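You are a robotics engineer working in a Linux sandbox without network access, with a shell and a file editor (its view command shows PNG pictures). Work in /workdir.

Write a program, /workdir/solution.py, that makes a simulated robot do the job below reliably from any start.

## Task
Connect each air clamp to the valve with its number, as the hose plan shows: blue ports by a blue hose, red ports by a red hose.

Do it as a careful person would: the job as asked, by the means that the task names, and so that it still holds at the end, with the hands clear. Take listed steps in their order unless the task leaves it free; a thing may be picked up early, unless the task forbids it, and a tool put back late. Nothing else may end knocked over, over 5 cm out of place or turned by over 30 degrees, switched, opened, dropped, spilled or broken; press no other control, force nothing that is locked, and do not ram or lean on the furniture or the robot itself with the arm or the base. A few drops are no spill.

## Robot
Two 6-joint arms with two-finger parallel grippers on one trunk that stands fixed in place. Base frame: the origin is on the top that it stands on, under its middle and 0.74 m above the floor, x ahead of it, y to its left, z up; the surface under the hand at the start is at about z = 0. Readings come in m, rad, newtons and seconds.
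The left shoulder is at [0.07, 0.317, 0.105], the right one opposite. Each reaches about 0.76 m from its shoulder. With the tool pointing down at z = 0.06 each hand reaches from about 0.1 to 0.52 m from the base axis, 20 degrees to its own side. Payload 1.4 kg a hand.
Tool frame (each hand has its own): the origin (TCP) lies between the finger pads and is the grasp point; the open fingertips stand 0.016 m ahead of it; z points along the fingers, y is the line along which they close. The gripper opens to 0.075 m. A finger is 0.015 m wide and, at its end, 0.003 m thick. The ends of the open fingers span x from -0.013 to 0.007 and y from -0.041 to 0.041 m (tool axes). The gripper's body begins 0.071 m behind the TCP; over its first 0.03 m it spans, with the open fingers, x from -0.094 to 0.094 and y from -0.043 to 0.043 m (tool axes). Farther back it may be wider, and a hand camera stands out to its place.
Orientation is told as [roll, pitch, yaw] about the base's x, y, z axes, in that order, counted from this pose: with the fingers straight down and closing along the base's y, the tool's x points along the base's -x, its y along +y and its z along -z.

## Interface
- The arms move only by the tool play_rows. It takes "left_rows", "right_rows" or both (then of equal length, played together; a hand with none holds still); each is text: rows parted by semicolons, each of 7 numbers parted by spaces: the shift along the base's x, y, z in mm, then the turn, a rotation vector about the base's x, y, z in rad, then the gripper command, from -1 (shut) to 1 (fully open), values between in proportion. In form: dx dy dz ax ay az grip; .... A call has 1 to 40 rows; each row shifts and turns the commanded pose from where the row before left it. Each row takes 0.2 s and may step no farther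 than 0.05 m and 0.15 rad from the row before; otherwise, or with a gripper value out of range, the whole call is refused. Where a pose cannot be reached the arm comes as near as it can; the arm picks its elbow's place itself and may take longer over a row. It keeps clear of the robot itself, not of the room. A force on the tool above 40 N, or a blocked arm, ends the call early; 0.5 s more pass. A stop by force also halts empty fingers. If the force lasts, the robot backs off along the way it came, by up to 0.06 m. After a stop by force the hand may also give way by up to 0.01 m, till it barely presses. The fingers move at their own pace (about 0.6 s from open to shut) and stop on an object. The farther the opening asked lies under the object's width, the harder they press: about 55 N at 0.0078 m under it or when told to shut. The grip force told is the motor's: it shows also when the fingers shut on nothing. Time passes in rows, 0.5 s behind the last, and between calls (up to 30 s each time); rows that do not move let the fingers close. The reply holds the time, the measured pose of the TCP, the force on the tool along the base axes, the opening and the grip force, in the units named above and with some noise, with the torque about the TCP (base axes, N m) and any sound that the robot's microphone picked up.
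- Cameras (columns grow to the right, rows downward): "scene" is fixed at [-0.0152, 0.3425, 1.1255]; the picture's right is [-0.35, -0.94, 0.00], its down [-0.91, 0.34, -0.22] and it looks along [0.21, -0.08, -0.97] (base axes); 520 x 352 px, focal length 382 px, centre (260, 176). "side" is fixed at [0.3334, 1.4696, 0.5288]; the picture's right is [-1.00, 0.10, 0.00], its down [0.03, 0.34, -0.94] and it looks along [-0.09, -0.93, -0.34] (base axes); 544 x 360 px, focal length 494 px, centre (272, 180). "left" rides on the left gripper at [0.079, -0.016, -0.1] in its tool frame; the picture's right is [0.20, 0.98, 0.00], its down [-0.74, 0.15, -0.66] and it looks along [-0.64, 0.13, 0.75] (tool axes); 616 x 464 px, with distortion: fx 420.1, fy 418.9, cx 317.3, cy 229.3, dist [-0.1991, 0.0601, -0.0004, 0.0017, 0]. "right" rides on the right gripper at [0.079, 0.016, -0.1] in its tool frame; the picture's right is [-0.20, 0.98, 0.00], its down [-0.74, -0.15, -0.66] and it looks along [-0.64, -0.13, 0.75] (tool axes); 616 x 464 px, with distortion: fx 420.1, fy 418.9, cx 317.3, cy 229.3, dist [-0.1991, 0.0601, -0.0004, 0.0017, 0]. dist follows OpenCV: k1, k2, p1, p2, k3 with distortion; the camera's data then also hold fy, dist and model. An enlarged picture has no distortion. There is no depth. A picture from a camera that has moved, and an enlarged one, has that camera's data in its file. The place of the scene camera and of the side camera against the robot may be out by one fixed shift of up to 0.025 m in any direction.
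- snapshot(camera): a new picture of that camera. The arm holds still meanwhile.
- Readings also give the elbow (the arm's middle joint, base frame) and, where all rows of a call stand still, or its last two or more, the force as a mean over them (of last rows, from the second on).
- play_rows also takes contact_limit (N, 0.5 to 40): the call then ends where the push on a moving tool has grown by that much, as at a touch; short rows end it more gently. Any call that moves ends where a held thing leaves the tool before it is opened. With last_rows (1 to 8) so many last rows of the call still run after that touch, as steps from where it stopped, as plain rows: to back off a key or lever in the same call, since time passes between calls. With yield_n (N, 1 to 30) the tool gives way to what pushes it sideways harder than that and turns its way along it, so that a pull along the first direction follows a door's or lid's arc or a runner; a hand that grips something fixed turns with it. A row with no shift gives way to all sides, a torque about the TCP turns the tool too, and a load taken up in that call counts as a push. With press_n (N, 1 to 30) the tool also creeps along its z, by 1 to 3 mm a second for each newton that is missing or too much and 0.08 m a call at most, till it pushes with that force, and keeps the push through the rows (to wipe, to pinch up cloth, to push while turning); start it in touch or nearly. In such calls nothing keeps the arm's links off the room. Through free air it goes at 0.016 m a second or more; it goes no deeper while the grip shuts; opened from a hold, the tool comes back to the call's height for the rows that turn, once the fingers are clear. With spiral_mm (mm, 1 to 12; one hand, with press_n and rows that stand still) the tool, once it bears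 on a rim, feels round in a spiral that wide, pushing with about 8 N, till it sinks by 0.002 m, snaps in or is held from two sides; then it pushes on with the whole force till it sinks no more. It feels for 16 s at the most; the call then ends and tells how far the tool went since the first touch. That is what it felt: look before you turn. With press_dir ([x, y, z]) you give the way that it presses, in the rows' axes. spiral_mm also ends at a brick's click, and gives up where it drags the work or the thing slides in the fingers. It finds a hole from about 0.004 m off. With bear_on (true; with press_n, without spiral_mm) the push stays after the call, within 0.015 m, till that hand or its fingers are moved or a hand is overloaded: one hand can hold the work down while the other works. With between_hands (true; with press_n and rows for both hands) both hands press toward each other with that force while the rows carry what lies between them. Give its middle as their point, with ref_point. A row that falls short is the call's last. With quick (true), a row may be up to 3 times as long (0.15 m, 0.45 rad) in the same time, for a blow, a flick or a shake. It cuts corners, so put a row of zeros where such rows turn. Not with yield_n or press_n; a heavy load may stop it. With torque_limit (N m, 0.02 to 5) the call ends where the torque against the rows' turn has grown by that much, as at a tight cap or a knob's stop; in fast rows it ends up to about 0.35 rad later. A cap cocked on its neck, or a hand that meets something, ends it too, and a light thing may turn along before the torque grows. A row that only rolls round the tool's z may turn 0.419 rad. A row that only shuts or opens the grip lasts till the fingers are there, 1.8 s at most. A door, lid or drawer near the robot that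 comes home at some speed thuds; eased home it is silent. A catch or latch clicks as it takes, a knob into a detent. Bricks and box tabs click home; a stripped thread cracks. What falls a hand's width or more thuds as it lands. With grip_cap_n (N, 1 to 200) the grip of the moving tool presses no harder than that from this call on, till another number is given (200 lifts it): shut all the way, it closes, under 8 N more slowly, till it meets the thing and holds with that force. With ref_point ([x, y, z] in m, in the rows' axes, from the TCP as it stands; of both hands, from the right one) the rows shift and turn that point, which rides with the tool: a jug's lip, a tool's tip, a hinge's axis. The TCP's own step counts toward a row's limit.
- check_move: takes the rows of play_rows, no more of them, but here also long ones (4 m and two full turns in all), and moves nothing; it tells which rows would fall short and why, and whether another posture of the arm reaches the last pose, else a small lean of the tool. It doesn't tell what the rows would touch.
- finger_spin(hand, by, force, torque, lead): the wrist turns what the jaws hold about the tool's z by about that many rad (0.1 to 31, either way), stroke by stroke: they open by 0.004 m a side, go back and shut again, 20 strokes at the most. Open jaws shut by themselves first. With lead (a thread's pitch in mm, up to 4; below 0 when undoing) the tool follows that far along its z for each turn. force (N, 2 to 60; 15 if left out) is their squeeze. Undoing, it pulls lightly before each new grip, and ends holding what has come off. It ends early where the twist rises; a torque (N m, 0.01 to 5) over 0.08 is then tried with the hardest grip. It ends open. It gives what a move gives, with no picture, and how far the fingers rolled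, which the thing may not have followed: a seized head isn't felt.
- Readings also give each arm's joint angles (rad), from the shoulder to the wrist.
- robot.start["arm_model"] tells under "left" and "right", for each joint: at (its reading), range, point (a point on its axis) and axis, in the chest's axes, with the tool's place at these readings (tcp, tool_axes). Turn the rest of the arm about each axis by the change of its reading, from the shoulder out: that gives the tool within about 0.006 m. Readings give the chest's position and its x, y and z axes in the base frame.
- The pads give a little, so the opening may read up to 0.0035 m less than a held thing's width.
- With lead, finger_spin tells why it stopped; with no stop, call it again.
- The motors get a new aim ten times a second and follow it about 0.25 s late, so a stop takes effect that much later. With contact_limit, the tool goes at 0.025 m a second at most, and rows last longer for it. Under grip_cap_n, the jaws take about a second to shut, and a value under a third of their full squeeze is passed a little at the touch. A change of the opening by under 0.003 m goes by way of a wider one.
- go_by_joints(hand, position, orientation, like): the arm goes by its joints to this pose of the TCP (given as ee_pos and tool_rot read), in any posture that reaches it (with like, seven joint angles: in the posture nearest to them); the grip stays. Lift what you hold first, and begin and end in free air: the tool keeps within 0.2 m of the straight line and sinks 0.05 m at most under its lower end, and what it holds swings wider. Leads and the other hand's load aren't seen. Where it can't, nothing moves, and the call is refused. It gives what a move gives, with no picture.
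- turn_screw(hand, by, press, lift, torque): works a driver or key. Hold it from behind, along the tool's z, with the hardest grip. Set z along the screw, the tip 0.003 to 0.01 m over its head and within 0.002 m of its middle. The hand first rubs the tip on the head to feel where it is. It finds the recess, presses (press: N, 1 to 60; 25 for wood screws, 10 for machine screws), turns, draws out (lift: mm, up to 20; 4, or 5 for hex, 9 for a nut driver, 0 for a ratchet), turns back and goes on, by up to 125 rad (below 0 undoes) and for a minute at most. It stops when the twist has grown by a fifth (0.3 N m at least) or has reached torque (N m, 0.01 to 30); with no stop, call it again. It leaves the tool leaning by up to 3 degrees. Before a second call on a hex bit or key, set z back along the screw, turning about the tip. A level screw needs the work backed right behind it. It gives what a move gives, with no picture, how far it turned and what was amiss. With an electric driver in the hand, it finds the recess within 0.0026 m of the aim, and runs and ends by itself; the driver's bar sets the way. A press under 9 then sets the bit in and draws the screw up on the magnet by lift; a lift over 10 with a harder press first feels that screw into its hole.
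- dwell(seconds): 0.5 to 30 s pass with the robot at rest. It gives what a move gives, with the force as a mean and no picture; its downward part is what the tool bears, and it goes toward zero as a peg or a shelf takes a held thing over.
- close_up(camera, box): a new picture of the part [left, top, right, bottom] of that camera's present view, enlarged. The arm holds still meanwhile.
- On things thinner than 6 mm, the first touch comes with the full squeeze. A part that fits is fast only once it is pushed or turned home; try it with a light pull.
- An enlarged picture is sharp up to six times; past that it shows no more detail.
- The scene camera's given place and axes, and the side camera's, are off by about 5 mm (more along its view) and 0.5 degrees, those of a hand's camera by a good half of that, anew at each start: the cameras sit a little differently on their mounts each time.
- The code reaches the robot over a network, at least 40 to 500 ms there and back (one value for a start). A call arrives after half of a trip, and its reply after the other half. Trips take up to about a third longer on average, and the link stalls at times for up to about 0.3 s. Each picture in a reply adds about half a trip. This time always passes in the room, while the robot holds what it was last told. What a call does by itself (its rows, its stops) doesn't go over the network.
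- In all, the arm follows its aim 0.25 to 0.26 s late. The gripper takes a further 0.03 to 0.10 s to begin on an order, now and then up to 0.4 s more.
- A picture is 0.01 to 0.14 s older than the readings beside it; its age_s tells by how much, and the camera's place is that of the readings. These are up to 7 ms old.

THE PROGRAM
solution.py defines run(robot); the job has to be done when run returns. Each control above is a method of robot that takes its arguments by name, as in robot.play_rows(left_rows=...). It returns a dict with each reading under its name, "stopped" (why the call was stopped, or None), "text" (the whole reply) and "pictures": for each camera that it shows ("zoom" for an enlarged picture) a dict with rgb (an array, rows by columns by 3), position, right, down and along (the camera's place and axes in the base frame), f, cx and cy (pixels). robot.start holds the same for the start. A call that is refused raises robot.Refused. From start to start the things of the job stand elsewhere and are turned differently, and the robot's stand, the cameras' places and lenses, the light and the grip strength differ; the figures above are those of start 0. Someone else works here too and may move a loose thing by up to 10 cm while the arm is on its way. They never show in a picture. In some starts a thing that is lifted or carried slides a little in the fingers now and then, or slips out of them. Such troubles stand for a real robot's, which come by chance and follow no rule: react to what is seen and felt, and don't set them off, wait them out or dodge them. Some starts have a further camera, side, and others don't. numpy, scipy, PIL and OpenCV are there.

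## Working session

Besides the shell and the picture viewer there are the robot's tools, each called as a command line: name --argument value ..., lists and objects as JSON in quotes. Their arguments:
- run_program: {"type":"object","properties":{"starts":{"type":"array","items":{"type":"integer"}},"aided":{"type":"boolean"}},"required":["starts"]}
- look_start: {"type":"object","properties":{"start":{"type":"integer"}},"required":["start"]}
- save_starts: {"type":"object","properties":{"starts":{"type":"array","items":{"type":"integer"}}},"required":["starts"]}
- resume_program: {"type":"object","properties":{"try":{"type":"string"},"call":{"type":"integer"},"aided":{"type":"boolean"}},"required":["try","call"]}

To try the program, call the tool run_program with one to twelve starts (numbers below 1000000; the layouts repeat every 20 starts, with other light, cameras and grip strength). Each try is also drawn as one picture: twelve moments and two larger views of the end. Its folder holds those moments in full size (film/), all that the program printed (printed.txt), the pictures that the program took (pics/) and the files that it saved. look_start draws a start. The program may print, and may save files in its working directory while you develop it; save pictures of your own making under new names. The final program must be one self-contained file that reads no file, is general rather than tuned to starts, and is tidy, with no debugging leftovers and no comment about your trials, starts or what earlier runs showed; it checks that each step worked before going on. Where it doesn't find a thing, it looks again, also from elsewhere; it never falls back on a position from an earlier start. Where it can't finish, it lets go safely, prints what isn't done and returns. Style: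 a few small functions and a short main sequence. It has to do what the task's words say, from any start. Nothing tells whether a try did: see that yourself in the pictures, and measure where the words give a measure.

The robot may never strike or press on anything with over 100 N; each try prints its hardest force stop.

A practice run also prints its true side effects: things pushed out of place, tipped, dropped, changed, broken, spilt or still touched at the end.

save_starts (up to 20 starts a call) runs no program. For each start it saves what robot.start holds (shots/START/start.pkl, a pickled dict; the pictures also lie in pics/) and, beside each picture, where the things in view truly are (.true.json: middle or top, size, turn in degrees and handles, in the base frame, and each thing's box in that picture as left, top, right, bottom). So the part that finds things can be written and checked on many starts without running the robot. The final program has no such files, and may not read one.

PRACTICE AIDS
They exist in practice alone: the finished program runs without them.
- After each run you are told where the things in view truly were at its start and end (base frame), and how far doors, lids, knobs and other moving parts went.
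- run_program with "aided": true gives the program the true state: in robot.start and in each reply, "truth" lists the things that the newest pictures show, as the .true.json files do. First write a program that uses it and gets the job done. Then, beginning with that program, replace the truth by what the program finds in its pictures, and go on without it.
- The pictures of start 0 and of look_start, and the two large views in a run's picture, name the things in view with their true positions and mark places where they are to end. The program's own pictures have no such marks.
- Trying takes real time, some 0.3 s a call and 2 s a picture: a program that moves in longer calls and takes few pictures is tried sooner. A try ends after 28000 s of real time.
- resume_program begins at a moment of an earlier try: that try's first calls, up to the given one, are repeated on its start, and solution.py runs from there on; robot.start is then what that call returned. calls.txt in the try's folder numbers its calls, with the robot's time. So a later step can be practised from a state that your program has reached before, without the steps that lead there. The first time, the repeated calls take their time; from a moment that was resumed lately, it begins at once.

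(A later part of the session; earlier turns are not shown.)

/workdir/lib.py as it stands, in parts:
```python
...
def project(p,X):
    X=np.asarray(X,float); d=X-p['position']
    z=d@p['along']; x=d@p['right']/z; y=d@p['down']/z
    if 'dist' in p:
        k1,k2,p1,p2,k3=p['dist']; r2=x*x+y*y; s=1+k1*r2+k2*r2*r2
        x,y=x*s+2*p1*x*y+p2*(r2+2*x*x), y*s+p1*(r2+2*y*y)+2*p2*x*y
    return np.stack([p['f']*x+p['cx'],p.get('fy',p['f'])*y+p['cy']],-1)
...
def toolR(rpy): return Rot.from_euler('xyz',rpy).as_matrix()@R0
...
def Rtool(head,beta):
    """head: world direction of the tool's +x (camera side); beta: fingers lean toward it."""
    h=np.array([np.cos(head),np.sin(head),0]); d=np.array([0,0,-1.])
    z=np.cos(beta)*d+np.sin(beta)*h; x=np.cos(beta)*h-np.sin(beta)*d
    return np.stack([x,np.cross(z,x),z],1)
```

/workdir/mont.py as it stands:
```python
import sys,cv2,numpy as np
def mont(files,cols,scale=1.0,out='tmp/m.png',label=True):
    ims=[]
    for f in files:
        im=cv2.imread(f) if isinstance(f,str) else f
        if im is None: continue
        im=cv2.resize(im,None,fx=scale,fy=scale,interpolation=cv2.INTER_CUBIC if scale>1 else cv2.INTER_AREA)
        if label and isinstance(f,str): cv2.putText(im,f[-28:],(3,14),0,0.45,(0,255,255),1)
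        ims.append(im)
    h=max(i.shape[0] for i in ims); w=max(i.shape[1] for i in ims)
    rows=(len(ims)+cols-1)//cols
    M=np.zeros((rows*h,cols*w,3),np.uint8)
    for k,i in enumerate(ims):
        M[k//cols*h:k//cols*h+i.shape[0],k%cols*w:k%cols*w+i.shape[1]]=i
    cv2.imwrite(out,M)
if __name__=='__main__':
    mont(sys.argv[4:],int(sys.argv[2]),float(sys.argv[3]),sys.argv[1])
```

```bash
cd /workdir; cat >> lib.py <<'E'

class Dev:
    def __init__(s,robot):
        s.r=robot; s.last=robot.start; s.grip=1; s.cams={}
        s.read(robot.start)
    def read(s,r):
        if 'left_ee_pos' in r:
            s.last=r; s.p=np.array(r['left_ee_pos']); s.R=toolR(r['left_tool_rot'])
            s.w=r['left_gripper_width']
        if 'truth' in r: s.truth=r['truth']
    def rows(s,rows,tag='',**k):
        r=s.r.play_rows(left_rows=';'.join(' '.join('%.4f'%v for v in row) for row in rows),**k)
        s.read(r)
        extra=[l for l in r['text'].split('\n') if not l.startswith(('time','left_','right_','chest','left joints'))]
        print('%6.1f %-8s p'%(r['time'],tag),np.round(s.p*1000,1),'F',r['left_force'],'w %.1f g %.0f'%(s.w*1000,r['left_grip_force']),r['stopped'] or '',' | '.join(extra),flush=True)
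        return r
    def go(s,p=None,R=None,grip=None,v=0.04,w=0.14,tag='',ref=None,**k):
        p=s.p if p is None else np.array(p,float); R=s.R if R is None else R
        if grip is not None: s.grip=grip
        rv=Rot.from_matrix(R@s.R.T).as_rotvec(); d=p-s.p
        if ref is not None:
            d=p-(s.p+s.R@ref); k['ref_point']=[float(x) for x in s.R@ref]
        n=int(max(1,np.ceil(np.linalg.norm(d)/v),np.ceil(np.linalg.norm(rv)/w)))
        n=min(n,40)
        return s.rows([list(d/n*1000)+list(rv/n)+[s.grip]]*n,tag,**k)
    def setgrip(s,g,**k):
        s.grip=g
        return s.rows([[0]*6+[g]],'grip',**k)
    def pic(s,cam='left',box=None):
        r=s.r.snapshot(camera=cam) if box is None else s.r.close_up(camera=cam,box=[int(b) for b in box])
        s.read(r); return list(r['pictures'].values())[0]
    def view(s,cam,X=None,half=0.05):
        c=CAMS[cam]; X=s.p if X is None else X
        u=project(c,X); h=c['f']*half/np.linalg.norm(X-c['position'])
        return s.pic(cam,[u[0]-1.5*h,u[1]-h,u[0]+1.5*h,u[1]+h])
    def near(s):
        t=[t for t in s.truth if 'plug' in t['name']]
        if not t: return None
        t=min(t,key=lambda t:np.linalg.norm(np.array(t['centre'])-s.p))
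        print('   truth',{k:v for k,v in t.items() if k in('centre','yaw','tilt')},'in tool',np.round(s.R.T@(np.array(t['centre'])-s.p)*1000,1))
        return t
CAMS={}
def setcams(start):
    d=pickle.load(open(f'/workdir/shots/{start}/start.pkl','rb'))
    CAMS.update(d['pictures'])
def opening(w): return w/0.075*2-1
E
cat > solution.py <<'E'
import sys; sys.path.insert(0,'/workdir')
from lib import *
rad=np.radians
def run(robot):
    setcams(0); D=Dev(robot)
    # survey views for later study
    D.go([0.33,0.27,0.2],Rtool(rad(180),rad(-40)),grip=1); D.pic()
    D.go([0.36,0.55,0.2],Rtool(rad(215),rad(-40))); D.pic()
    P=np.array([0.386,0.484,0.007]); R=Rtool(rad(-92),rad(20))
    D.go(P+[0,0,0.09],Rtool(rad(-92),rad(0)),grip=opening(0.03)); D.pic()
    D.go(P+[0,0,0.04],R); D.pic(); D.pic('left',[220,100,420,250]); D.view('side',half=0.08); D.near()
E
```

```text
(no output)
```

run_program --starts '[0]' --aided true

```text
start 0: the program ran to its end; ended at 10 s after 10 calls; force stops 0; side effects: none; picture: runs/004_start0/film.png
truly, at the start (base frame, m): blue clamp hose middle [0.164, 0.512, 0.003]; blue hose plug middle [0.128, 0.403, 0.007], turned 172.0 degrees; blue hose plug middle [0.168, 0.398, 0.007], turned 172.0 degrees; red clamp hose middle [0.336, 0.607, 0.003]; red hose plug middle [0.293, 0.501, 0.007], turned 165.0 degrees; red hose plug middle [0.333, 0.493, 0.007], turned 169.0 degrees; blue clamp hose middle [0.402, 0.596, 0.003]; blue hose plug middle [0.386, 0.484, 0.007], turned 178.0 degrees; blue hose plug middle [0.424, 0.482, 0.007], turned -177.0 degrees; red clamp hose middle [0.52, 0.646, 0.003]; red hose plug middle [0.472, 0.542, 0.007], turned 165.0 degrees; red hose plug middle [0.511,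 0.532, 0.007], turned 165.0 degrees; blue clamp hose middle [0.209, -0.124, 0.003]; blue hose plug middle [0.162, -0.021, 0.007], turned 16.0 degrees; blue hose plug middle [0.2, -0.008, 0.007], turned 15.0 degrees; red clamp hose middle [0.294, -0.137, 0.003]
truly, at the end (base frame, m): blue clamp hose middle [0.164, 0.512, 0.003]; blue hose plug middle [0.128, 0.403, 0.007], turned 172.0 degrees; blue hose plug middle [0.168, 0.398, 0.007], turned 172.0 degrees; red clamp hose middle [0.336, 0.607, 0.003]; red hose plug middle [0.293, 0.501, 0.007], turned 165.0 degrees; red hose plug middle [0.333, 0.493, 0.007], turned 169.0 degrees; blue clamp hose middle [0.402, 0.596, 0.003]; blue hose plug middle [0.386, 0.484, 0.007], turned 178.0 degrees; blue hose plug middle [0.424, 0.482, 0.007], turned -177.0 degrees; red clamp hose middle [0.52, 0.646, 0.003]; red hose plug middle [0.472, 0.542, 0.007], turned 165.0 degrees; red hose plug middle [0.511, 0.532, 0.007], turned 165.0 degrees; blue clamp hose middle [0.209, -0.124, 0.003]; blue hose plug middle [0.162, -0.021, 0.007], turned 16.0 degrees; blue hose plug middle [0.2, -0.008, 0.007], turned 15.0 degrees; red clamp hose middle [0.294, -0.137, 0.003]
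   2.4          p [328.1 268.4 197.2] F [-0.7, 0.6, 0.2] w 74.9 g 0  
   5.0          p [360.  551.7 203.2] F [-1.4, -0.9, -1.5] w 74.9 g 0  
   7.7          p [386.2 485.9  96.7] F [-2.7, -2.0, -0.2] w 30.6 g 0  
   9.2          p [386.4 485.   46. ] F [-1.7, -1.9, 0.0] w 30.6 g 0  
   truth {'centre': [0.386, 0.484, 0.007], 'yaw': 178.0, 'tilt': 90} in tool [-12.3   0.5  37. ]
```

```bash
cd /workdir; cat > last.sh <<'E'
#!/bin/bash
# usage: last.sh cols scale [skip] ; montage of the newest run's pictures
d=$(ls -d runs/*/ | sort | tail -1)
python3 mont.py tmp/a.png $1 $2 $(ls $d/pics/*.png | grep -v /000_ | tail -n ${3:-12})
E
chmod +x last.sh; ./last.sh 3 1
```

```text
(no output)
```

View /workdir/tmp/a.png

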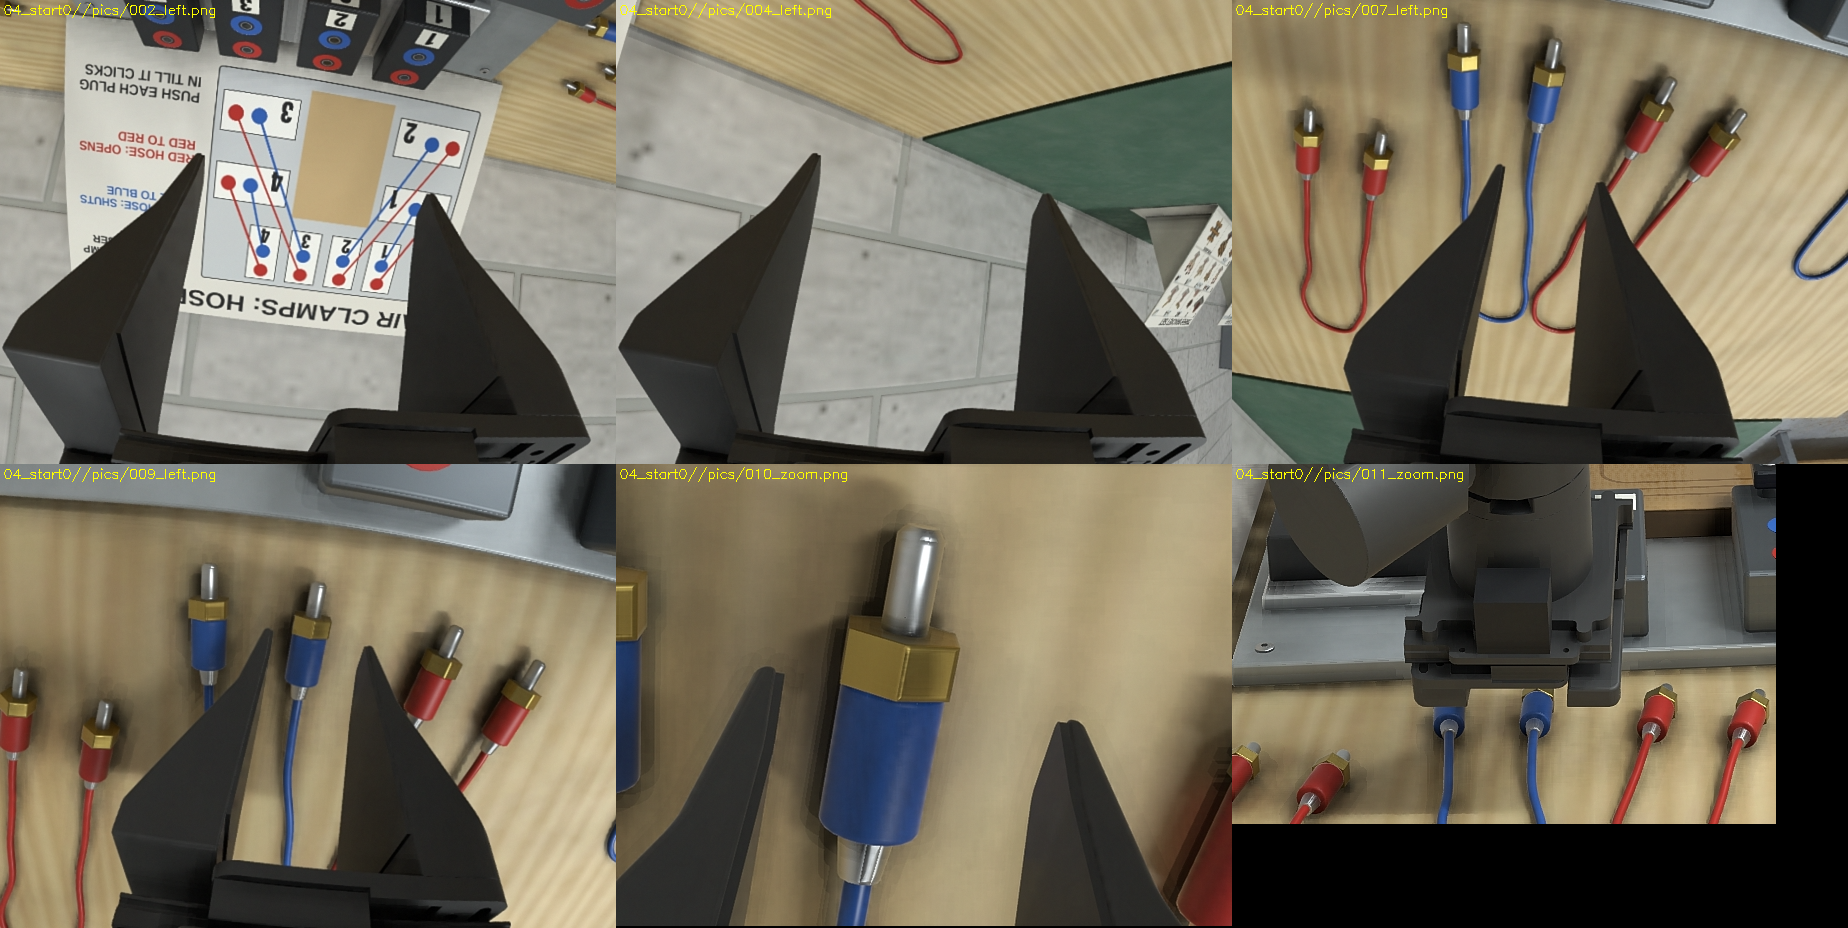

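```bash
cd /workdir; cat > solution.py <<'E'
import sys; sys.path.insert(0,'/workdir')
from lib import *
rad=np.radians
def run(robot):
    setcams(0); D=Dev(robot); D.grip=opening(0.03)
    G=np.array([0.001,0,0.011])
    P=np.array([0.386,0.484+0.006,0.007]); R=Rtool(rad(-92),rad(20))
    D.go(P+[0,0,0.012],R,ref=G)
    D.pic('left',[200,80,420,245])
    D.go(P+[0,0,-0.015],R,ref=G,contact_limit=6)
    D.go(D.p+[0,0,0.001]); 
    D.pic('left',[200,80,420,245])
    D.setgrip(-1,grip_cap_n=15); D.setgrip(-1)
    D.pic('left',[200,80,420,245]); D.near()
    D.go(D.p+[0,0,0.05],v=0.02)
    D.pic('left',[200,80,420,245]); D.near()
    D.go([0.42,0.57,0.06],Rtool(rad(-170),rad(0)),v=0.02)
    D.view('side',half=0.12)
    D.go([0.42,0.57,0.06],Rtool(rad(-170),rad(-45)),v=0.02)
    D.view('side',half=0.12); D.pic(); D.near()
E
sed -i 's/^def opening/def opening/' lib.py
```

```text
(no output)
```

resume_program --try "runs/004_start0" --call 7 --aided true

```text
start 0: the program ran to its end; ended at 22 s after 15 calls; force stops 0; side effects: air plug bluea is still touched; picture: runs/005_start0/film.png
truly, at the start (base frame, m): blue clamp hose middle [0.164, 0.512, 0.003]; blue hose plug middle [0.128, 0.403, 0.007], turned 172.0 degrees; blue hose plug middle [0.168, 0.398, 0.007], turned 172.0 degrees; red clamp hose middle [0.336, 0.607, 0.003]; red hose plug middle [0.293, 0.501, 0.007], turned 165.0 degrees; red hose plug middle [0.333, 0.493, 0.007], turned 169.0 degrees; blue clamp hose middle [0.402, 0.596, 0.003]; blue hose plug middle [0.386, 0.484, 0.007], turned 178.0 degrees; blue hose plug middle [0.424, 0.482, 0.007], turned -177.0 degrees; red clamp hose middle [0.52, 0.646, 0.003]; red hose plug middle [0.472, 0.542, 0.007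], turned 165.0 degrees; red hose plug middle [0.511, 0.532, 0.007], turned 165.0 degrees; blue clamp hose middle [0.209, -0.124, 0.003]; blue hose plug middle [0.162, -0.021, 0.007], turned 16.0 degrees; blue hose plug middle [0.2, -0.008, 0.007], turned 15.0 degrees; red clamp hose middle [0.294, -0.137, 0.003]
truly, at the end (base frame, m): blue clamp hose middle [0.164, 0.512, 0.003]; blue hose plug middle [0.128, 0.403, 0.007], turned 172.0 degrees; blue hose plug middle [0.168, 0.398, 0.007], turned 172.0 degrees; red clamp hose middle [0.336, 0.607, 0.003]; red hose plug middle [0.293, 0.501, 0.007], turned 165.0 degrees; red hose plug middle [0.333, 0.493, 0.007], turned 169.0 degrees; blue clamp hose middle [0.473, 0.616, 0.034]; blue hose plug middle [0.42, 0.571, 0.045], turned 45.0 degrees; blue hose plug middle [0.433, 0.498, 0.007], turned 154.0 degrees; red clamp hose middle [0.52, 0.646, 0.003]; red hose plug middle [0.472, 0.542, 0.007], turned 165.0 degrees; red hose plug middle [0.511, 0.532, 0.007], turned 165.0 degrees; blue clamp hose middle [0.209, -0.124, 0.003]; blue hose plug middle [0.162, -0.021, 0.007], turned 16.0 degrees; blue hose plug middle [0.2, -0.008, 0.007], turned 15.0 degrees; red clamp hose middle [0.294, -0.137, 0.003]
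  10.0          p [386.4 491.6  30.5] F [0.1, -0.3, 1.0] w 30.1 g 0  
  11.7          p [386.3 491.2  21. ] F [-1.4, -0.3, 0.2] w 30.0 g 0 stopped in row 1 (left hand): the force on the tool changed by as much as was asked; the commanded pose now lies on the row's line, as far along as the tool got stopped in row 1 (left hand): the force on the tool changed by as much as was asked; the commanded pose now lies on the row's line, as far along as the tool got
  12.6          p [387.7 493.   22.2] F [-2.5, -0.4, 0.3] w 30.1 g 0  
  14.7 grip     p [387.1 493.6  22.1] F [-1.4, -1.4, 0.1] w 14.5 g 13  
  15.5 grip     p [387.2 493.6  22.1] F [-3.1, -1.7, -1.1] w 14.5 g 12  
   truth {'centre': [0.384, 0.485, 0.008], 'yaw': 176.0, 'tilt': 90} in tool [ 3.2  2.9 16.2]
  17.0          p [386.4 491.4  68.6] F [0.3, -0.8, -1.0] w 14.5 g 12  
   truth {'centre': [0.383, 0.484, 0.054], 'yaw': 176.0, 'tilt': 90} in tool [ 2.   3.2 16.3]
  18.3          p [386.8 491.7  69.1] F [-0.7, 1.0, -0.8] w 14.5 g 12  left hand out of reach, approached as far as the arm can: row 1 (row 1: joint 4 at its end (1 is at the shoulder); short by 0.01 m and 0.14 rad)
  21.8          p [417.6 569.8  59.1] F [1.1, 0.6, 0.7] w 14.5 g 12  
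   truth {'centre': [0.42, 0.571, 0.045], 'yaw': 45.0, 'tilt': 26} in tool [ 8.   0.8 11.9]
```

```bash
cd /workdir; cat runs/004_start0/calls.txt;  ./last.sh 4 0.75
```

```text
1 2.4 s play_rows
2 2.6 s snapshot
3 5.0 s play_rows
4 5.1 s snapshot
5 7.7 s play_rows
6 7.8 s snapshot
7 9.2 s play_rows
8 9.3 s snapshot
9 9.7 s close_up
10 9.9 s close_up
```

View /workdir/tmp/a.png

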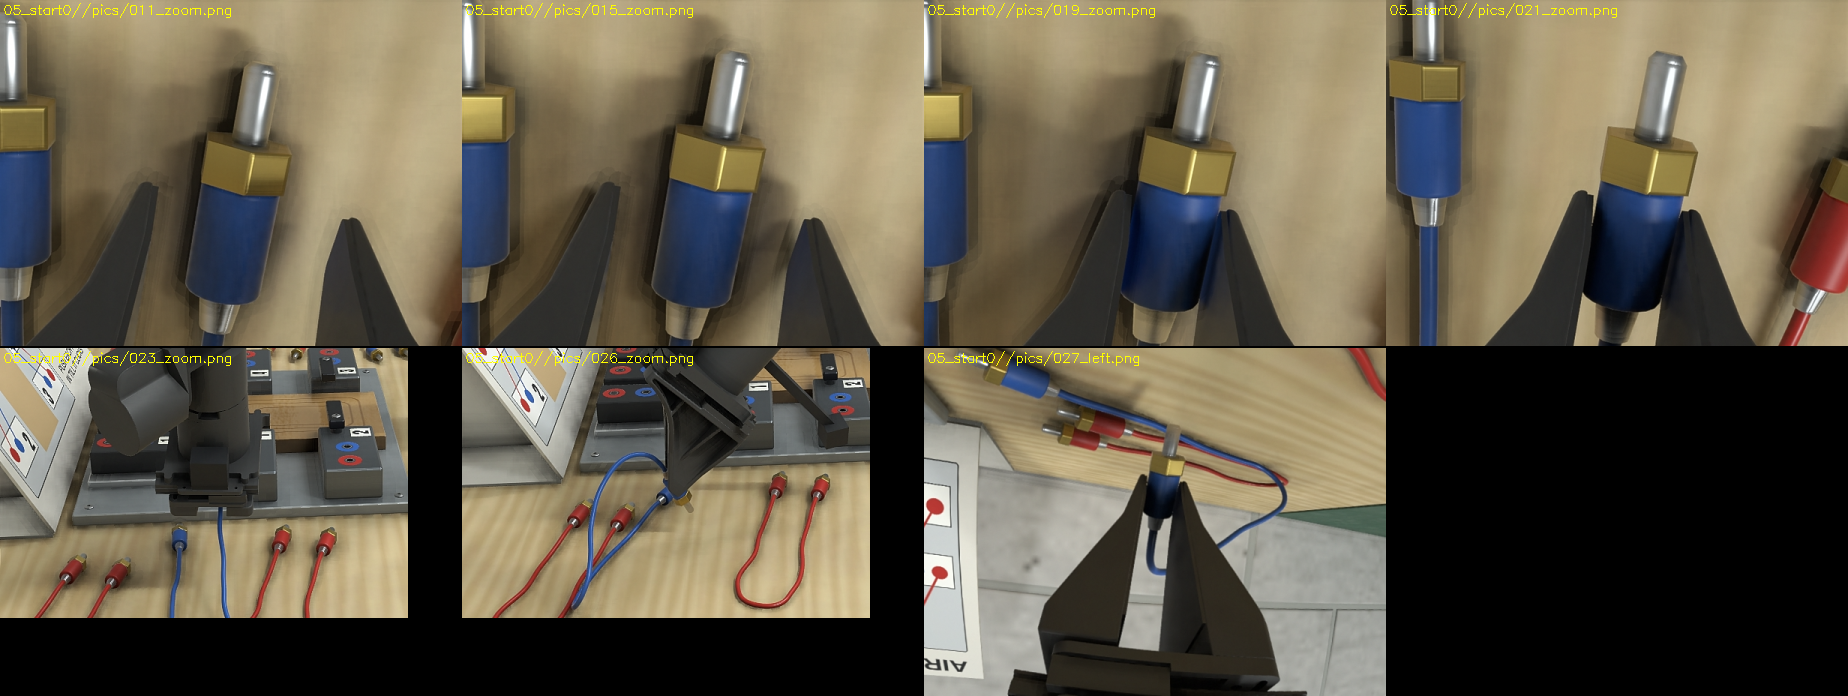

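```bash
cd /workdir; tail -3 runs/005_start0/calls.txt; cat > solution.py <<'E'
import sys; sys.path.insert(0,'/workdir')
from lib import *
rad=np.radians
def run(robot):
    setcams(0); D=Dev(robot); D.grip=-1
    G=np.array([0.002,0,0.012])
    def look():
        D.view('side',D.p,half=0.04); D.near()
    D.go(D.p+[0,0,-0.04],contact_limit=5)
    look()
    h=np.array([np.cos(rad(-170)),np.sin(rad(-170)),0])
    g=D.p+D.R@G
    D.go(g+0.013*h+[0,0,-0.001],v=0.003,ref=G)
    look()
    g=D.p+D.R@G
    D.go(g+[0,0,-0.003],Rtool(rad(-170),rad(-15)),w=0.06,ref=G)
    look()
    D.go(D.p+[0,0,0.02]); look()
    D.pic('left',[200,80,420,245]); D.pic()
E
```

```text
20 21.8 s play_rows
21 22.0 s close_up
22 22.2 s snapshot
```

resume_program --try "runs/005_start0" --call 22 --aided true

```text
start 0: the program ran to its end; ended at 31 s after 10 calls; force stops 0; side effects: air plug bluea is still touched; picture: runs/006_start0/film.png
truly, at the start (base frame, m): blue clamp hose middle [0.164, 0.512, 0.003]; blue hose plug middle [0.128, 0.403, 0.007], turned 172.0 degrees; blue hose plug middle [0.168, 0.398, 0.007], turned 172.0 degrees; red clamp hose middle [0.336, 0.607, 0.003]; red hose plug middle [0.293, 0.501, 0.007], turned 165.0 degrees; red hose plug middle [0.333, 0.493, 0.007], turned 169.0 degrees; blue clamp hose middle [0.402, 0.596, 0.003]; blue hose plug middle [0.386, 0.484, 0.007], turned 178.0 degrees; blue hose plug middle [0.424, 0.482, 0.007], turned -177.0 degrees; red clamp hose middle [0.52, 0.646, 0.003]; red hose plug middle [0.472, 0.542, 0.007], turned 165.0 degrees; red hose plug middle [0.511, 0.532, 0.007], turned 165.0 degrees; blue clamp hose middle [0.209, -0.124, 0.003]; blue hose plug middle [0.162, -0.021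, 0.007], turned 16.0 degrees; blue hose plug middle [0.2, -0.008, 0.007], turned 15.0 degrees; red clamp hose middle [0.294, -0.137, 0.003]
truly, at the end (base frame, m): blue clamp hose middle [0.164, 0.512, 0.003]; blue hose plug middle [0.128, 0.403, 0.007], turned 172.0 degrees; blue hose plug middle [0.168, 0.398, 0.007], turned 172.0 degrees; red clamp hose middle [0.336, 0.607, 0.003]; red hose plug middle [0.293, 0.501, 0.007], turned 165.0 degrees; red hose plug middle [0.333, 0.493, 0.007], turned 169.0 degrees; blue clamp hose middle [0.475, 0.615, 0.027]; blue hose plug middle [0.406, 0.568, 0.037], turned 61.0 degrees; blue hose plug middle [0.433, 0.497, 0.007], turned 155.0 degrees; red clamp hose middle [0.521, 0.646, 0.003]; red hose plug middle [0.472, 0.542, 0.007], turned 165.0 degrees; red hose plug middle [0.511, 0.532, 0.007], turned 165.0 degrees; blue clamp hose middle [0.209, -0.124, 0.003]; blue hose plug middle [0.162, -0.021, 0.007], turned 16.0 degrees; blue hose plug middle [0.2, -0.008, 0.007], turned 15.0 degrees; red clamp hose middle [0.294, -0.137, 0.003]
  24.1          p [418.9 569.   35. ] F [-0.7, -1.1, -1.1] w 14.4 g 13 stopped in row 1 (left hand): the force on the tool changed by as much as was asked; the commanded pose now lies on the row's line, as far along as the tool got stopped in row 1 (left hand): the force on the tool changed by as much as was asked; the commanded pose now lies on the row's line, as far along as the tool got
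   truth {'centre': [0.42, 0.57, 0.021], 'yaw': 47.0, 'tilt': 30} in tool [ 9.1  0.8 10.7]
  26.0          p [407.2 567.8  34.9] F [1.3, 1.5, 0.1] w 14.4 g 12  
   truth {'centre': [0.409, 0.569, 0.021], 'yaw': 47.0, 'tilt': 30} in tool [ 8.5  0.9 11.2]
  28.7          p [411.8 567.7  34.5] F [-3.5, -0.9, -0.2] w 14.4 g 12  
   truth {'centre': [0.406, 0.569, 0.02], 'yaw': 61.0, 'tilt': 60} in tool [ 9.1  2.3 12.6]
  29.8          p [412.3 567.2  52.1] F [-0.9, 0.1, -0.9] w 14.4 g 13  
   truth {'centre': [0.406, 0.568, 0.037], 'yaw': 61.0, 'tilt': 61} in tool [ 9.7  1.9 13. ]
```

```bash
cd /workdir; ./last.sh 3 0.8
```

```text
(no output)
```

View /workdir/tmp/a.png

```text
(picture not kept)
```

```bash
cd /workdir; cat > solution.py <<'E'
import sys; sys.path.insert(0,'/workdir')
from lib import *
rad=np.radians
def run(robot):
    setcams(0); D=Dev(robot); D.grip=-1
    G=np.array([0.002,0,0.012])
    def look():
        D.pic('left',[200,80,420,245]); D.near()
    R=Rtool(rad(-90),rad(-20))
    D.go([0.42,0.50,0.05],R,ref=G,v=0.02)
    D.go(D.p+[0,0,-0.04],contact_limit=4)
    D.go(D.p+[0,0,0.002])
    look(); D.view('scene',D.p,half=0.08)
    D.go(D.p+[0,-0.05,0],contact_limit=3)
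    look()
    for i in range(4):
        D.go(D.p+[0,-0.007,0.003-0.001*i],v=0.003); look()
    D.go(D.p+[0,0.01,0.02]); look(); D.view('side',D.p,half=0.1)
E
cat runs/005_start0/calls.txt | tr '\n' ';'
```

```text
1 2.4 s play_rows;2 2.6 s snapshot;3 5.0 s play_rows;4 5.1 s snapshot;5 7.6 s play_rows;6 7.8 s snapshot;7 9.1 s play_rows;8 10.0 s play_rows;9 10.1 s close_up;10 11.7 s play_rows;11 12.6 s play_rows;12 12.7 s close_up;13 14.7 s play_rows;14 15.5 s play_rows;15 15.7 s close_up;16 17.0 s play_rows;17 17.2 s close_up;18 18.3 s play_rows;19 18.5 s close_up;20 21.8 s play_rows;21 22.0 s close_up;22 22.2 s snapshot;
```

resume_program --try "runs/005_start0" --call 17 --aided true

```text
start 0: the program ran to its end; ended at 32 s after 18 calls; force stops 0; side effects: air plug bluea is still touched; picture: runs/007_start0/film.png
truly, at the start (base frame, m): blue clamp hose middle [0.164, 0.512, 0.003]; blue hose plug middle [0.128, 0.403, 0.007], turned 172.0 degrees; blue hose plug middle [0.168, 0.398, 0.007], turned 172.0 degrees; red clamp hose middle [0.336, 0.607, 0.003]; red hose plug middle [0.293, 0.501, 0.007], turned 165.0 degrees; red hose plug middle [0.333, 0.493, 0.007], turned 169.0 degrees; blue clamp hose middle [0.402, 0.596, 0.003]; blue hose plug middle [0.386, 0.484, 0.007], turned 178.0 degrees; blue hose plug middle [0.424, 0.482, 0.007], turned -177.0 degrees; red clamp hose middle [0.52, 0.646, 0.003]; red hose plug middle [0.472, 0.542, 0.007], turned 165.0 degrees; red hose plug middle [0.511, 0.532, 0.007], turned 165.0 degrees; blue clamp hose middle [0.209, -0.124, 0.003]; blue hose plug middle [0.162, -0.021, 0.007], turned 16.0 degrees; blue hose plug middle [0.2, -0.008, 0.007], turned 15.0 degrees;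 red clamp hose middle [0.294, -0.137, 0.003]
truly, at the end (base frame, m): blue clamp hose middle [0.164, 0.512, 0.003]; blue hose plug middle [0.128, 0.403, 0.007], turned 172.0 degrees; blue hose plug middle [0.168, 0.398, 0.007], turned 172.0 degrees; red clamp hose middle [0.336, 0.607, 0.003]; red hose plug middle [0.293, 0.501, 0.007], turned 165.0 degrees; red hose plug middle [0.333, 0.493, 0.007], turned 169.0 degrees; blue clamp hose middle [0.427, 0.584, 0.033]; blue hose plug middle [0.419, 0.475, 0.043], turned 135.0 degrees; blue hose plug middle [0.434, 0.476, 0.007], turned 172.0 degrees; red clamp hose middle [0.52, 0.646, 0.003]; red hose plug middle [0.472, 0.542, 0.007], turned 165.0 degrees; red hose plug middle [0.511, 0.532, 0.007], turned 165.0 degrees; blue clamp hose middle [0.209, -0.124, 0.003]; blue hose plug middle [0.162, -0.021, 0.007], turned 16.0 degrees; blue hose plug middle [0.2, -0.008, 0.007], turned 15.0 degrees; red clamp hose middle [0.294, -0.137, 0.003]
  19.1          p [420.3 498.3  63.7] F [2.3, 0.9, -0.1] w 14.4 g 12  
  21.6          p [420.4 499.2  31.1] F [-1.3, -0.1, -0.2] w 14.4 g 12 stopped in row 1 (left hand): the force on the tool changed by as much as was asked; the commanded pose now lies on the row's line, as far along as the tool got stopped in row 1 (left hand): the force on the tool changed by as much as was asked; the commanded pose now lies on the row's line, as far along as the tool got
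  22.5          p [420.2 499.   32.2] F [-1.5, 0.9, -0.5] w 14.4 g 12  
   truth {'centre': [0.418, 0.497, 0.018], 'yaw': 135.0, 'tilt': 54} in tool [ 6.7  2.1 12.7]
  24.2          p [421.1 495.6  33. ] F [-1.9, -0.7, -0.1] w 14.4 g 12 stopped in row 1 (left hand): the force on the tool changed by as much as was asked; the commanded pose now lies on the row's line, as far along as the tool got stopped in row 1 (left hand): the force on the tool changed by as much as was asked; the commanded pose now lies on the row's line, as far along as the tool got
   truth {'centre': [0.42, 0.492, 0.019], 'yaw': 135.0, 'tilt': 54} in tool [ 8.1  1.1 11.9]
  25.7          p [421.5 489.7  34.6] F [0.6, 1.5, -1.0] w 14.4 g 13  
   truth {'centre': [0.419, 0.488, 0.02], 'yaw': 135.0, 'tilt': 54} in tool [ 6.6  2.5 13.2]
  27.2          p [421.6 481.9  36.9] F [1.9, 1.1, -0.9] w 14.4 g 12  
   truth {'centre': [0.419, 0.48, 0.023], 'yaw': 135.0, 'tilt': 54} in tool [ 6.5  2.5 12.5]
  28.7          p [421.  474.5  38.3] F [1.9, 1.0, 0.3] w 14.4 g 12  
   truth {'centre': [0.419, 0.473, 0.024], 'yaw': 135.0, 'tilt': 54} in tool [ 6.2  2.  13. ]
  30.2          p [421.1 467.3  37.7] F [2.1, 0.8, -0.2] w 14.4 g 13  
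   truth {'centre': [0.419, 0.466, 0.023], 'yaw': 135.0, 'tilt': 54} in tool [ 6.2  2.  13.4]
  31.4          p [420.3 478.7  57.6] F [-0.5, 0.8, -1.8] w 14.4 g 13  
   truth {'centre': [0.419, 0.475, 0.043], 'yaw': 135.0, 'tilt': 54} in tool [ 8.4  1.3 12.5]
```

```bash
cd /workdir; ./last.sh 5 0.55 9
```

```text
(no output)
```

View /workdir/tmp/a.png

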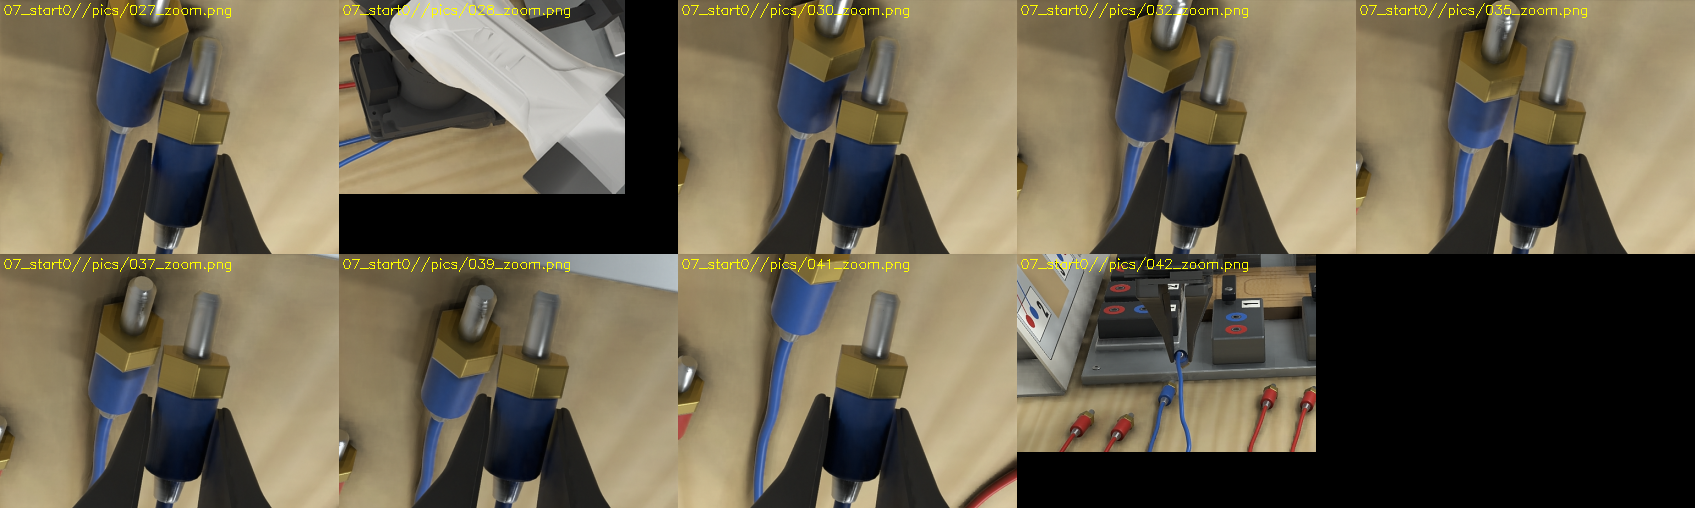

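```bash
cd /workdir; cat > solution.py <<'E'
import sys; sys.path.insert(0,'/workdir')
from lib import *
rad=np.radians
def run(robot):
    setcams(0); D=Dev(robot); D.grip=-1
    def look():
        D.pic('left',[200,80,420,245]); D.near()
    D.go(D.p+[-0.012,-0.004,-0.002]); look()
    for i in range(7):
        D.go(D.p+[0,-0.007,0.002 if 1<i<5 else 0],v=0.003); look()
    D.go(D.p+[0,0.01,0.02]); look(); D.view('side',D.p,half=0.1)
E
cat runs/007_start0/calls.txt | tail -5 | tr '\n' ';'
```

```text
31 30.2 s play_rows;32 30.4 s close_up;33 31.4 s play_rows;34 31.5 s close_up;35 31.8 s close_up;
```

resume_program --try "runs/007_start0" --call 32 --aided true

```text
start 0: the program ran to its end; ended at 44 s after 19 calls; force stops 0; side effects: air plug bluea is still touched; air hose blue is still touched; picture: runs/008_start0/film.png
truly, at the start (base frame, m): blue clamp hose middle [0.164, 0.512, 0.003]; blue hose plug middle [0.128, 0.403, 0.007], turned 172.0 degrees; blue hose plug middle [0.168, 0.398, 0.007], turned 172.0 degrees; red clamp hose middle [0.336, 0.607, 0.003]; red hose plug middle [0.293, 0.501, 0.007], turned 165.0 degrees; red hose plug middle [0.333, 0.493, 0.007], turned 169.0 degrees; blue clamp hose middle [0.402, 0.596, 0.003]; blue hose plug middle [0.386, 0.484, 0.007], turned 178.0 degrees; blue hose plug middle [0.424, 0.482, 0.007], turned -177.0 degrees; red clamp hose middle [0.52, 0.646, 0.003]; red hose plug middle [0.472, 0.542, 0.007], turned 165.0 degrees; red hose plug middle [0.511, 0.532, 0.007], turned 165.0 degrees; blue clamp hose middle [0.209, -0.124, 0.003]; blue hose plug middle [0.162, -0.021, 0.007], turned 16.0 degrees; blue hose plug middle [0.2, -0.008, 0.007], turned 15.0 degrees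; red clamp hose middle [0.294, -0.137, 0.003]
truly, at the end (base frame, m): blue clamp hose middle [0.164, 0.512, 0.003]; blue hose plug middle [0.128, 0.403, 0.007], turned 172.0 degrees; blue hose plug middle [0.168, 0.398, 0.007], turned 172.0 degrees; red clamp hose middle [0.336, 0.607, 0.003]; red hose plug middle [0.293, 0.501, 0.007], turned 165.0 degrees; red hose plug middle [0.333, 0.493, 0.007], turned 169.0 degrees; blue clamp hose middle [0.407, 0.529, 0.078]; blue hose plug middle [0.408, 0.437, 0.042], turned 149.0 degrees; blue hose plug middle [0.436, 0.464, 0.007], turned -179.0 degrees; red clamp hose middle [0.52, 0.646, 0.003]; red hose plug middle [0.472, 0.542, 0.007], turned 165.0 degrees; red hose plug middle [0.511, 0.532, 0.007], turned 165.0 degrees; blue clamp hose middle [0.209, -0.124, 0.003]; blue hose plug middle [0.162, -0.021, 0.007], turned 16.0 degrees; blue hose plug middle [0.2, -0.008, 0.007], turned 15.0 degrees; red clamp hose middle [0.294, -0.137, 0.003]
  31.2          p [408.  463.7  36.7] F [2.5, 0.8, -0.5] w 14.4 g 12  
   truth {'centre': [0.406, 0.461, 0.022], 'yaw': 135.0, 'tilt': 54} in tool [ 7.5  1.9 13. ]
  32.8          p [407.8 460.8  36.8] F [1.5, 2.8, -1.1] w 14.4 g 13  
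   truth {'centre': [0.405, 0.46, 0.023], 'yaw': 135.0, 'tilt': 53} in tool [ 5.6  2.7 12.7]
  34.2          p [408.6 458.9  37.2] F [-1.0, 2.7, -1.0] w 14.4 g 12  
   truth {'centre': [0.406, 0.46, 0.023], 'yaw': 134.0, 'tilt': 52} in tool [ 4.3  2.4 13.6]
  35.8          p [408.7 456.4  38.9] F [-0.4, 4.3, -0.2] w 14.4 g 13  
   truth {'centre': [0.406, 0.459, 0.025], 'yaw': 132.0, 'tilt': 48} in tool [ 3.1  2.5 13.8]
  37.3          p [409.  452.2  42.3] F [1.4, 6.6, 1.9] w 14.4 g 13  
   truth {'centre': [0.406, 0.456, 0.027], 'yaw': 129.0, 'tilt': 39} in tool [ 2.8  2.8 15.5]
  38.9          p [409.3 446.1  45.3] F [0.9, 4.0, 1.0] w 14.4 g 12  
   truth {'centre': [0.407, 0.452, 0.029], 'yaw': 128.0, 'tilt': 25} in tool [ 1.3  2.1 17.3]
  40.9          p [410.2 430.   44.2] F [-2.1, 1.9, -0.4] w 13.0 g 14  
   truth {'centre': [0.408, 0.442, 0.026], 'yaw': 149.0, 'tilt': 2} in tool [-4.4  2.  21.4]
  42.4          p [410.4 427.8  43.9] F [0.8, 4.8, 0.7] w 13.1 g 15  
   truth {'centre': [0.408, 0.441, 0.026], 'yaw': 150.0, 'tilt': 6} in tool [-5.1  2.1 21.7]
  43.4          p [409.2 426.9  60.8] F [-0.4, 0.2, 0.5] w 13.0 g 14  
   truth {'centre': [0.408, 0.437, 0.042], 'yaw': 149.0, 'tilt': 3} in tool [-2.8  0.8 21.2]
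```

```bash
cd /workdir; ./last.sh 5 0.55 10
```

```text
(no output)
```

View /workdir/tmp/a.png

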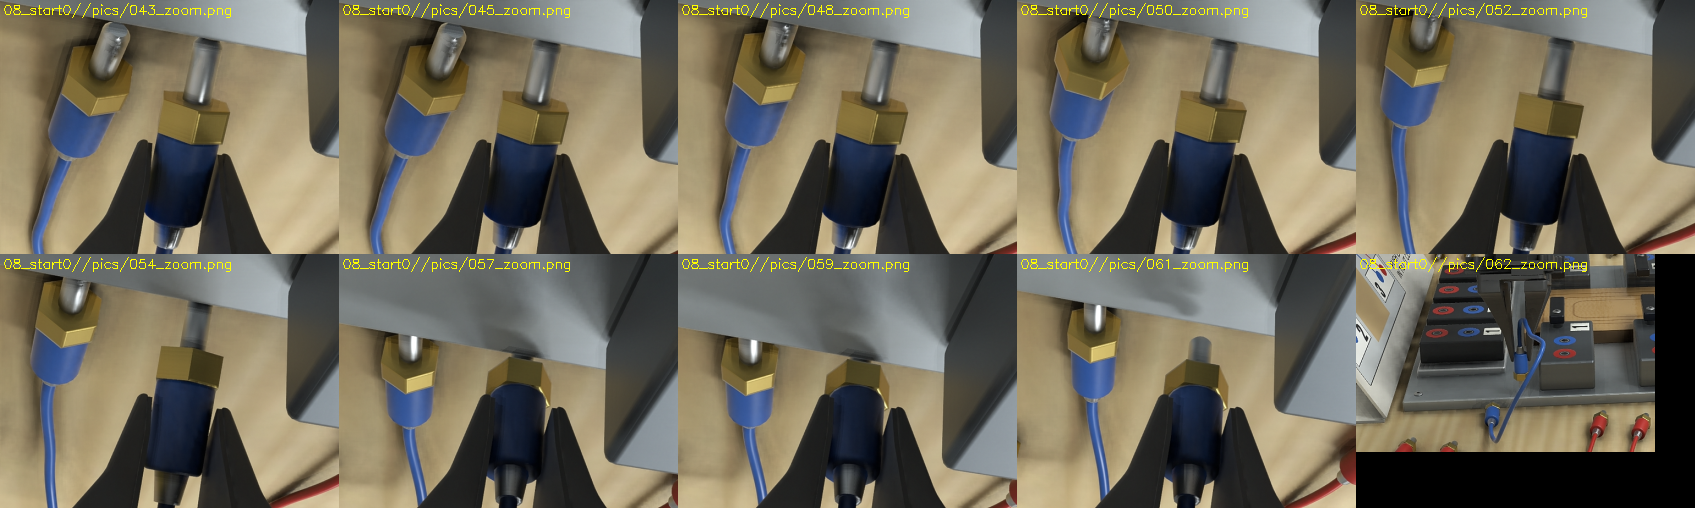

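```bash
cd /workdir; cat > kin.py <<'E'
import numpy as np, cv2
from scipy.spatial.transform import Rotation as Rot
UP=np.array([0.,0,1])
def unit(v): return v/np.linalg.norm(v,axis=-1,keepdims=True)
def dot(a,b): return (a*b).sum(-1)
def wrap(a): return (a+np.pi)%(2*np.pi)-np.pi
def turn(axis,angle): return Rot.from_rotvec(np.asarray(angle)[...,None]*axis).as_matrix()
class Kin:
    """Closed-form kinematics of the left arm."""
    def __init__(s,start):
        m=start['arm_model']['left']; keep=[0,1,3,4,5,6]; chest=np.array(start['chest position'])
        s.at,s.range=np.array(m['at'])[keep],np.array(m['range'])[keep]
        s.point,s.axis=np.array(m['point'])[keep]+chest,unit(np.array(m['axis'])[keep])
        s.tcp,s.R=np.array(m['tcp'])+chest,Rot.from_matrix(np.array(m['tool_axes']).T).as_matrix()
        P,A=s.point,s.axis
        wrist=P[4]+A[4]*dot(P[5]-P[4],A[4])
        s.wrist=s.R.T@(wrist-s.tcp)
        s.link=np.array([dot(P[3]-wrist,A[4]),dot(P[3]-wrist,np.cross(A[4],A[3]))])
        s.lengths=np.linalg.norm(P[2]-P[1]),np.linalg.norm(P[3]-P[2])
        s.shoulder=np.linalg.norm((P[1]-P[0])[:2]),P[1][2]
        s.sign=np.array([A[0][2],1,1,1,1,1]); s.zero=0
        s.zero=s.at-s.raw(s.tcp,s.R)[0]
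    def raw(s,p,R):
        w=p+R@s.wrist; d=w-s.point[0]; az=np.arctan2(d[...,1],d[...,0])
        out=np.stack([np.cos(az),np.sin(az),0*az],-1); side=np.cross(UP,out)
        x,z=R[...,0],R[...,2]
        a5=unit(np.cross(z,side))
        j4=w+s.link[0]*a5+s.link[1]*np.cross(a5,side)
        r,h=dot(j4-s.point[0],out)-s.shoulder[0],j4[...,2]-s.shoulder[1]
        l1,l2=s.lengths; c=(r*r+h*h-l1*l1-l2*l2)/(2*l1*l2)
        bend=np.arccos(np.clip(c,-1,1))
        upper=np.arctan2(r,h)-np.arctan2(l2*np.sin(bend),l1+l2*np.cos(bend))
        pitch=np.arctan2(-a5[...,2],dot(a5,out))
        q=np.stack([az,upper,bend,pitch-upper-bend,-np.arcsin(np.clip(dot(z,side),-1,1))*-1,np.arctan2(dot(np.cross(z,-a5),x)*-1,dot(-a5,x))],-1)
        return q*s.sign,1-c
    def ik(s,p,R):
        q,slack=s.raw(p,R); q=q+s.zero
        return q,np.minimum(np.minimum(q-s.range[:,0],s.range[:,1]-q).min(-1),slack-0.02)
    def fk(s,q):
        p,R=np.broadcast_to(s.tcp,q.shape[:-1]+(3,)),s.R
        for i in range(5,-1,-1):
            T=turn(s.axis[i],q[...,i]-s.at[i])
            p,R=s.point[i]+(T@(p-s.point[i])[...,None])[...,0],T@R
        return p,R
if __name__=='__main__':
    import pickle
    d=pickle.load(open('shots/0/start.pkl','rb')); K=Kin(d)
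    rng=np.random.default_rng(0)
    q=rng.uniform([-1.5,0,0.5,0,0.6,-1.8],[1.5,1.2,2,1.5,2.5,1.8],(5,6))
    p,R=K.fk(q); q2,m=K.ik(p,R); print(np.round(q2-q,4),K.zero,K.wrist,K.link,K.lengths,K.shoulder)
E
python3 kin.py
```

```text
[[ 0.0002  0.0004 -0.0005  0.0001  0.0001 -0.    ]
 [ 0.      0.0001 -0.0001  0.      0.      0.0001]
 [ 0.0001 -0.      0.0002 -0.0002  0.      0.    ]
 [ 0.0001 -0.0001  0.0003 -0.0003  0.0001  0.0001]
 [ 0.0001 -0.0002  0.0002 -0.     -0.      0.0001]] [ 3.43565038e-05 -9.30324361e-05  2.39800436e-01  2.90167365e+00
  1.57073403e+00  6.10968055e-05] [-4.39389928e-02  5.49056625e-05 -1.66299859e-01] [3.78513572e-05 7.39504701e-02] (np.float64(0.2640643860879388), np.float64(0.2523146646550692)) (np.float64(0.019962464777677134), np.float64(0.105))
```

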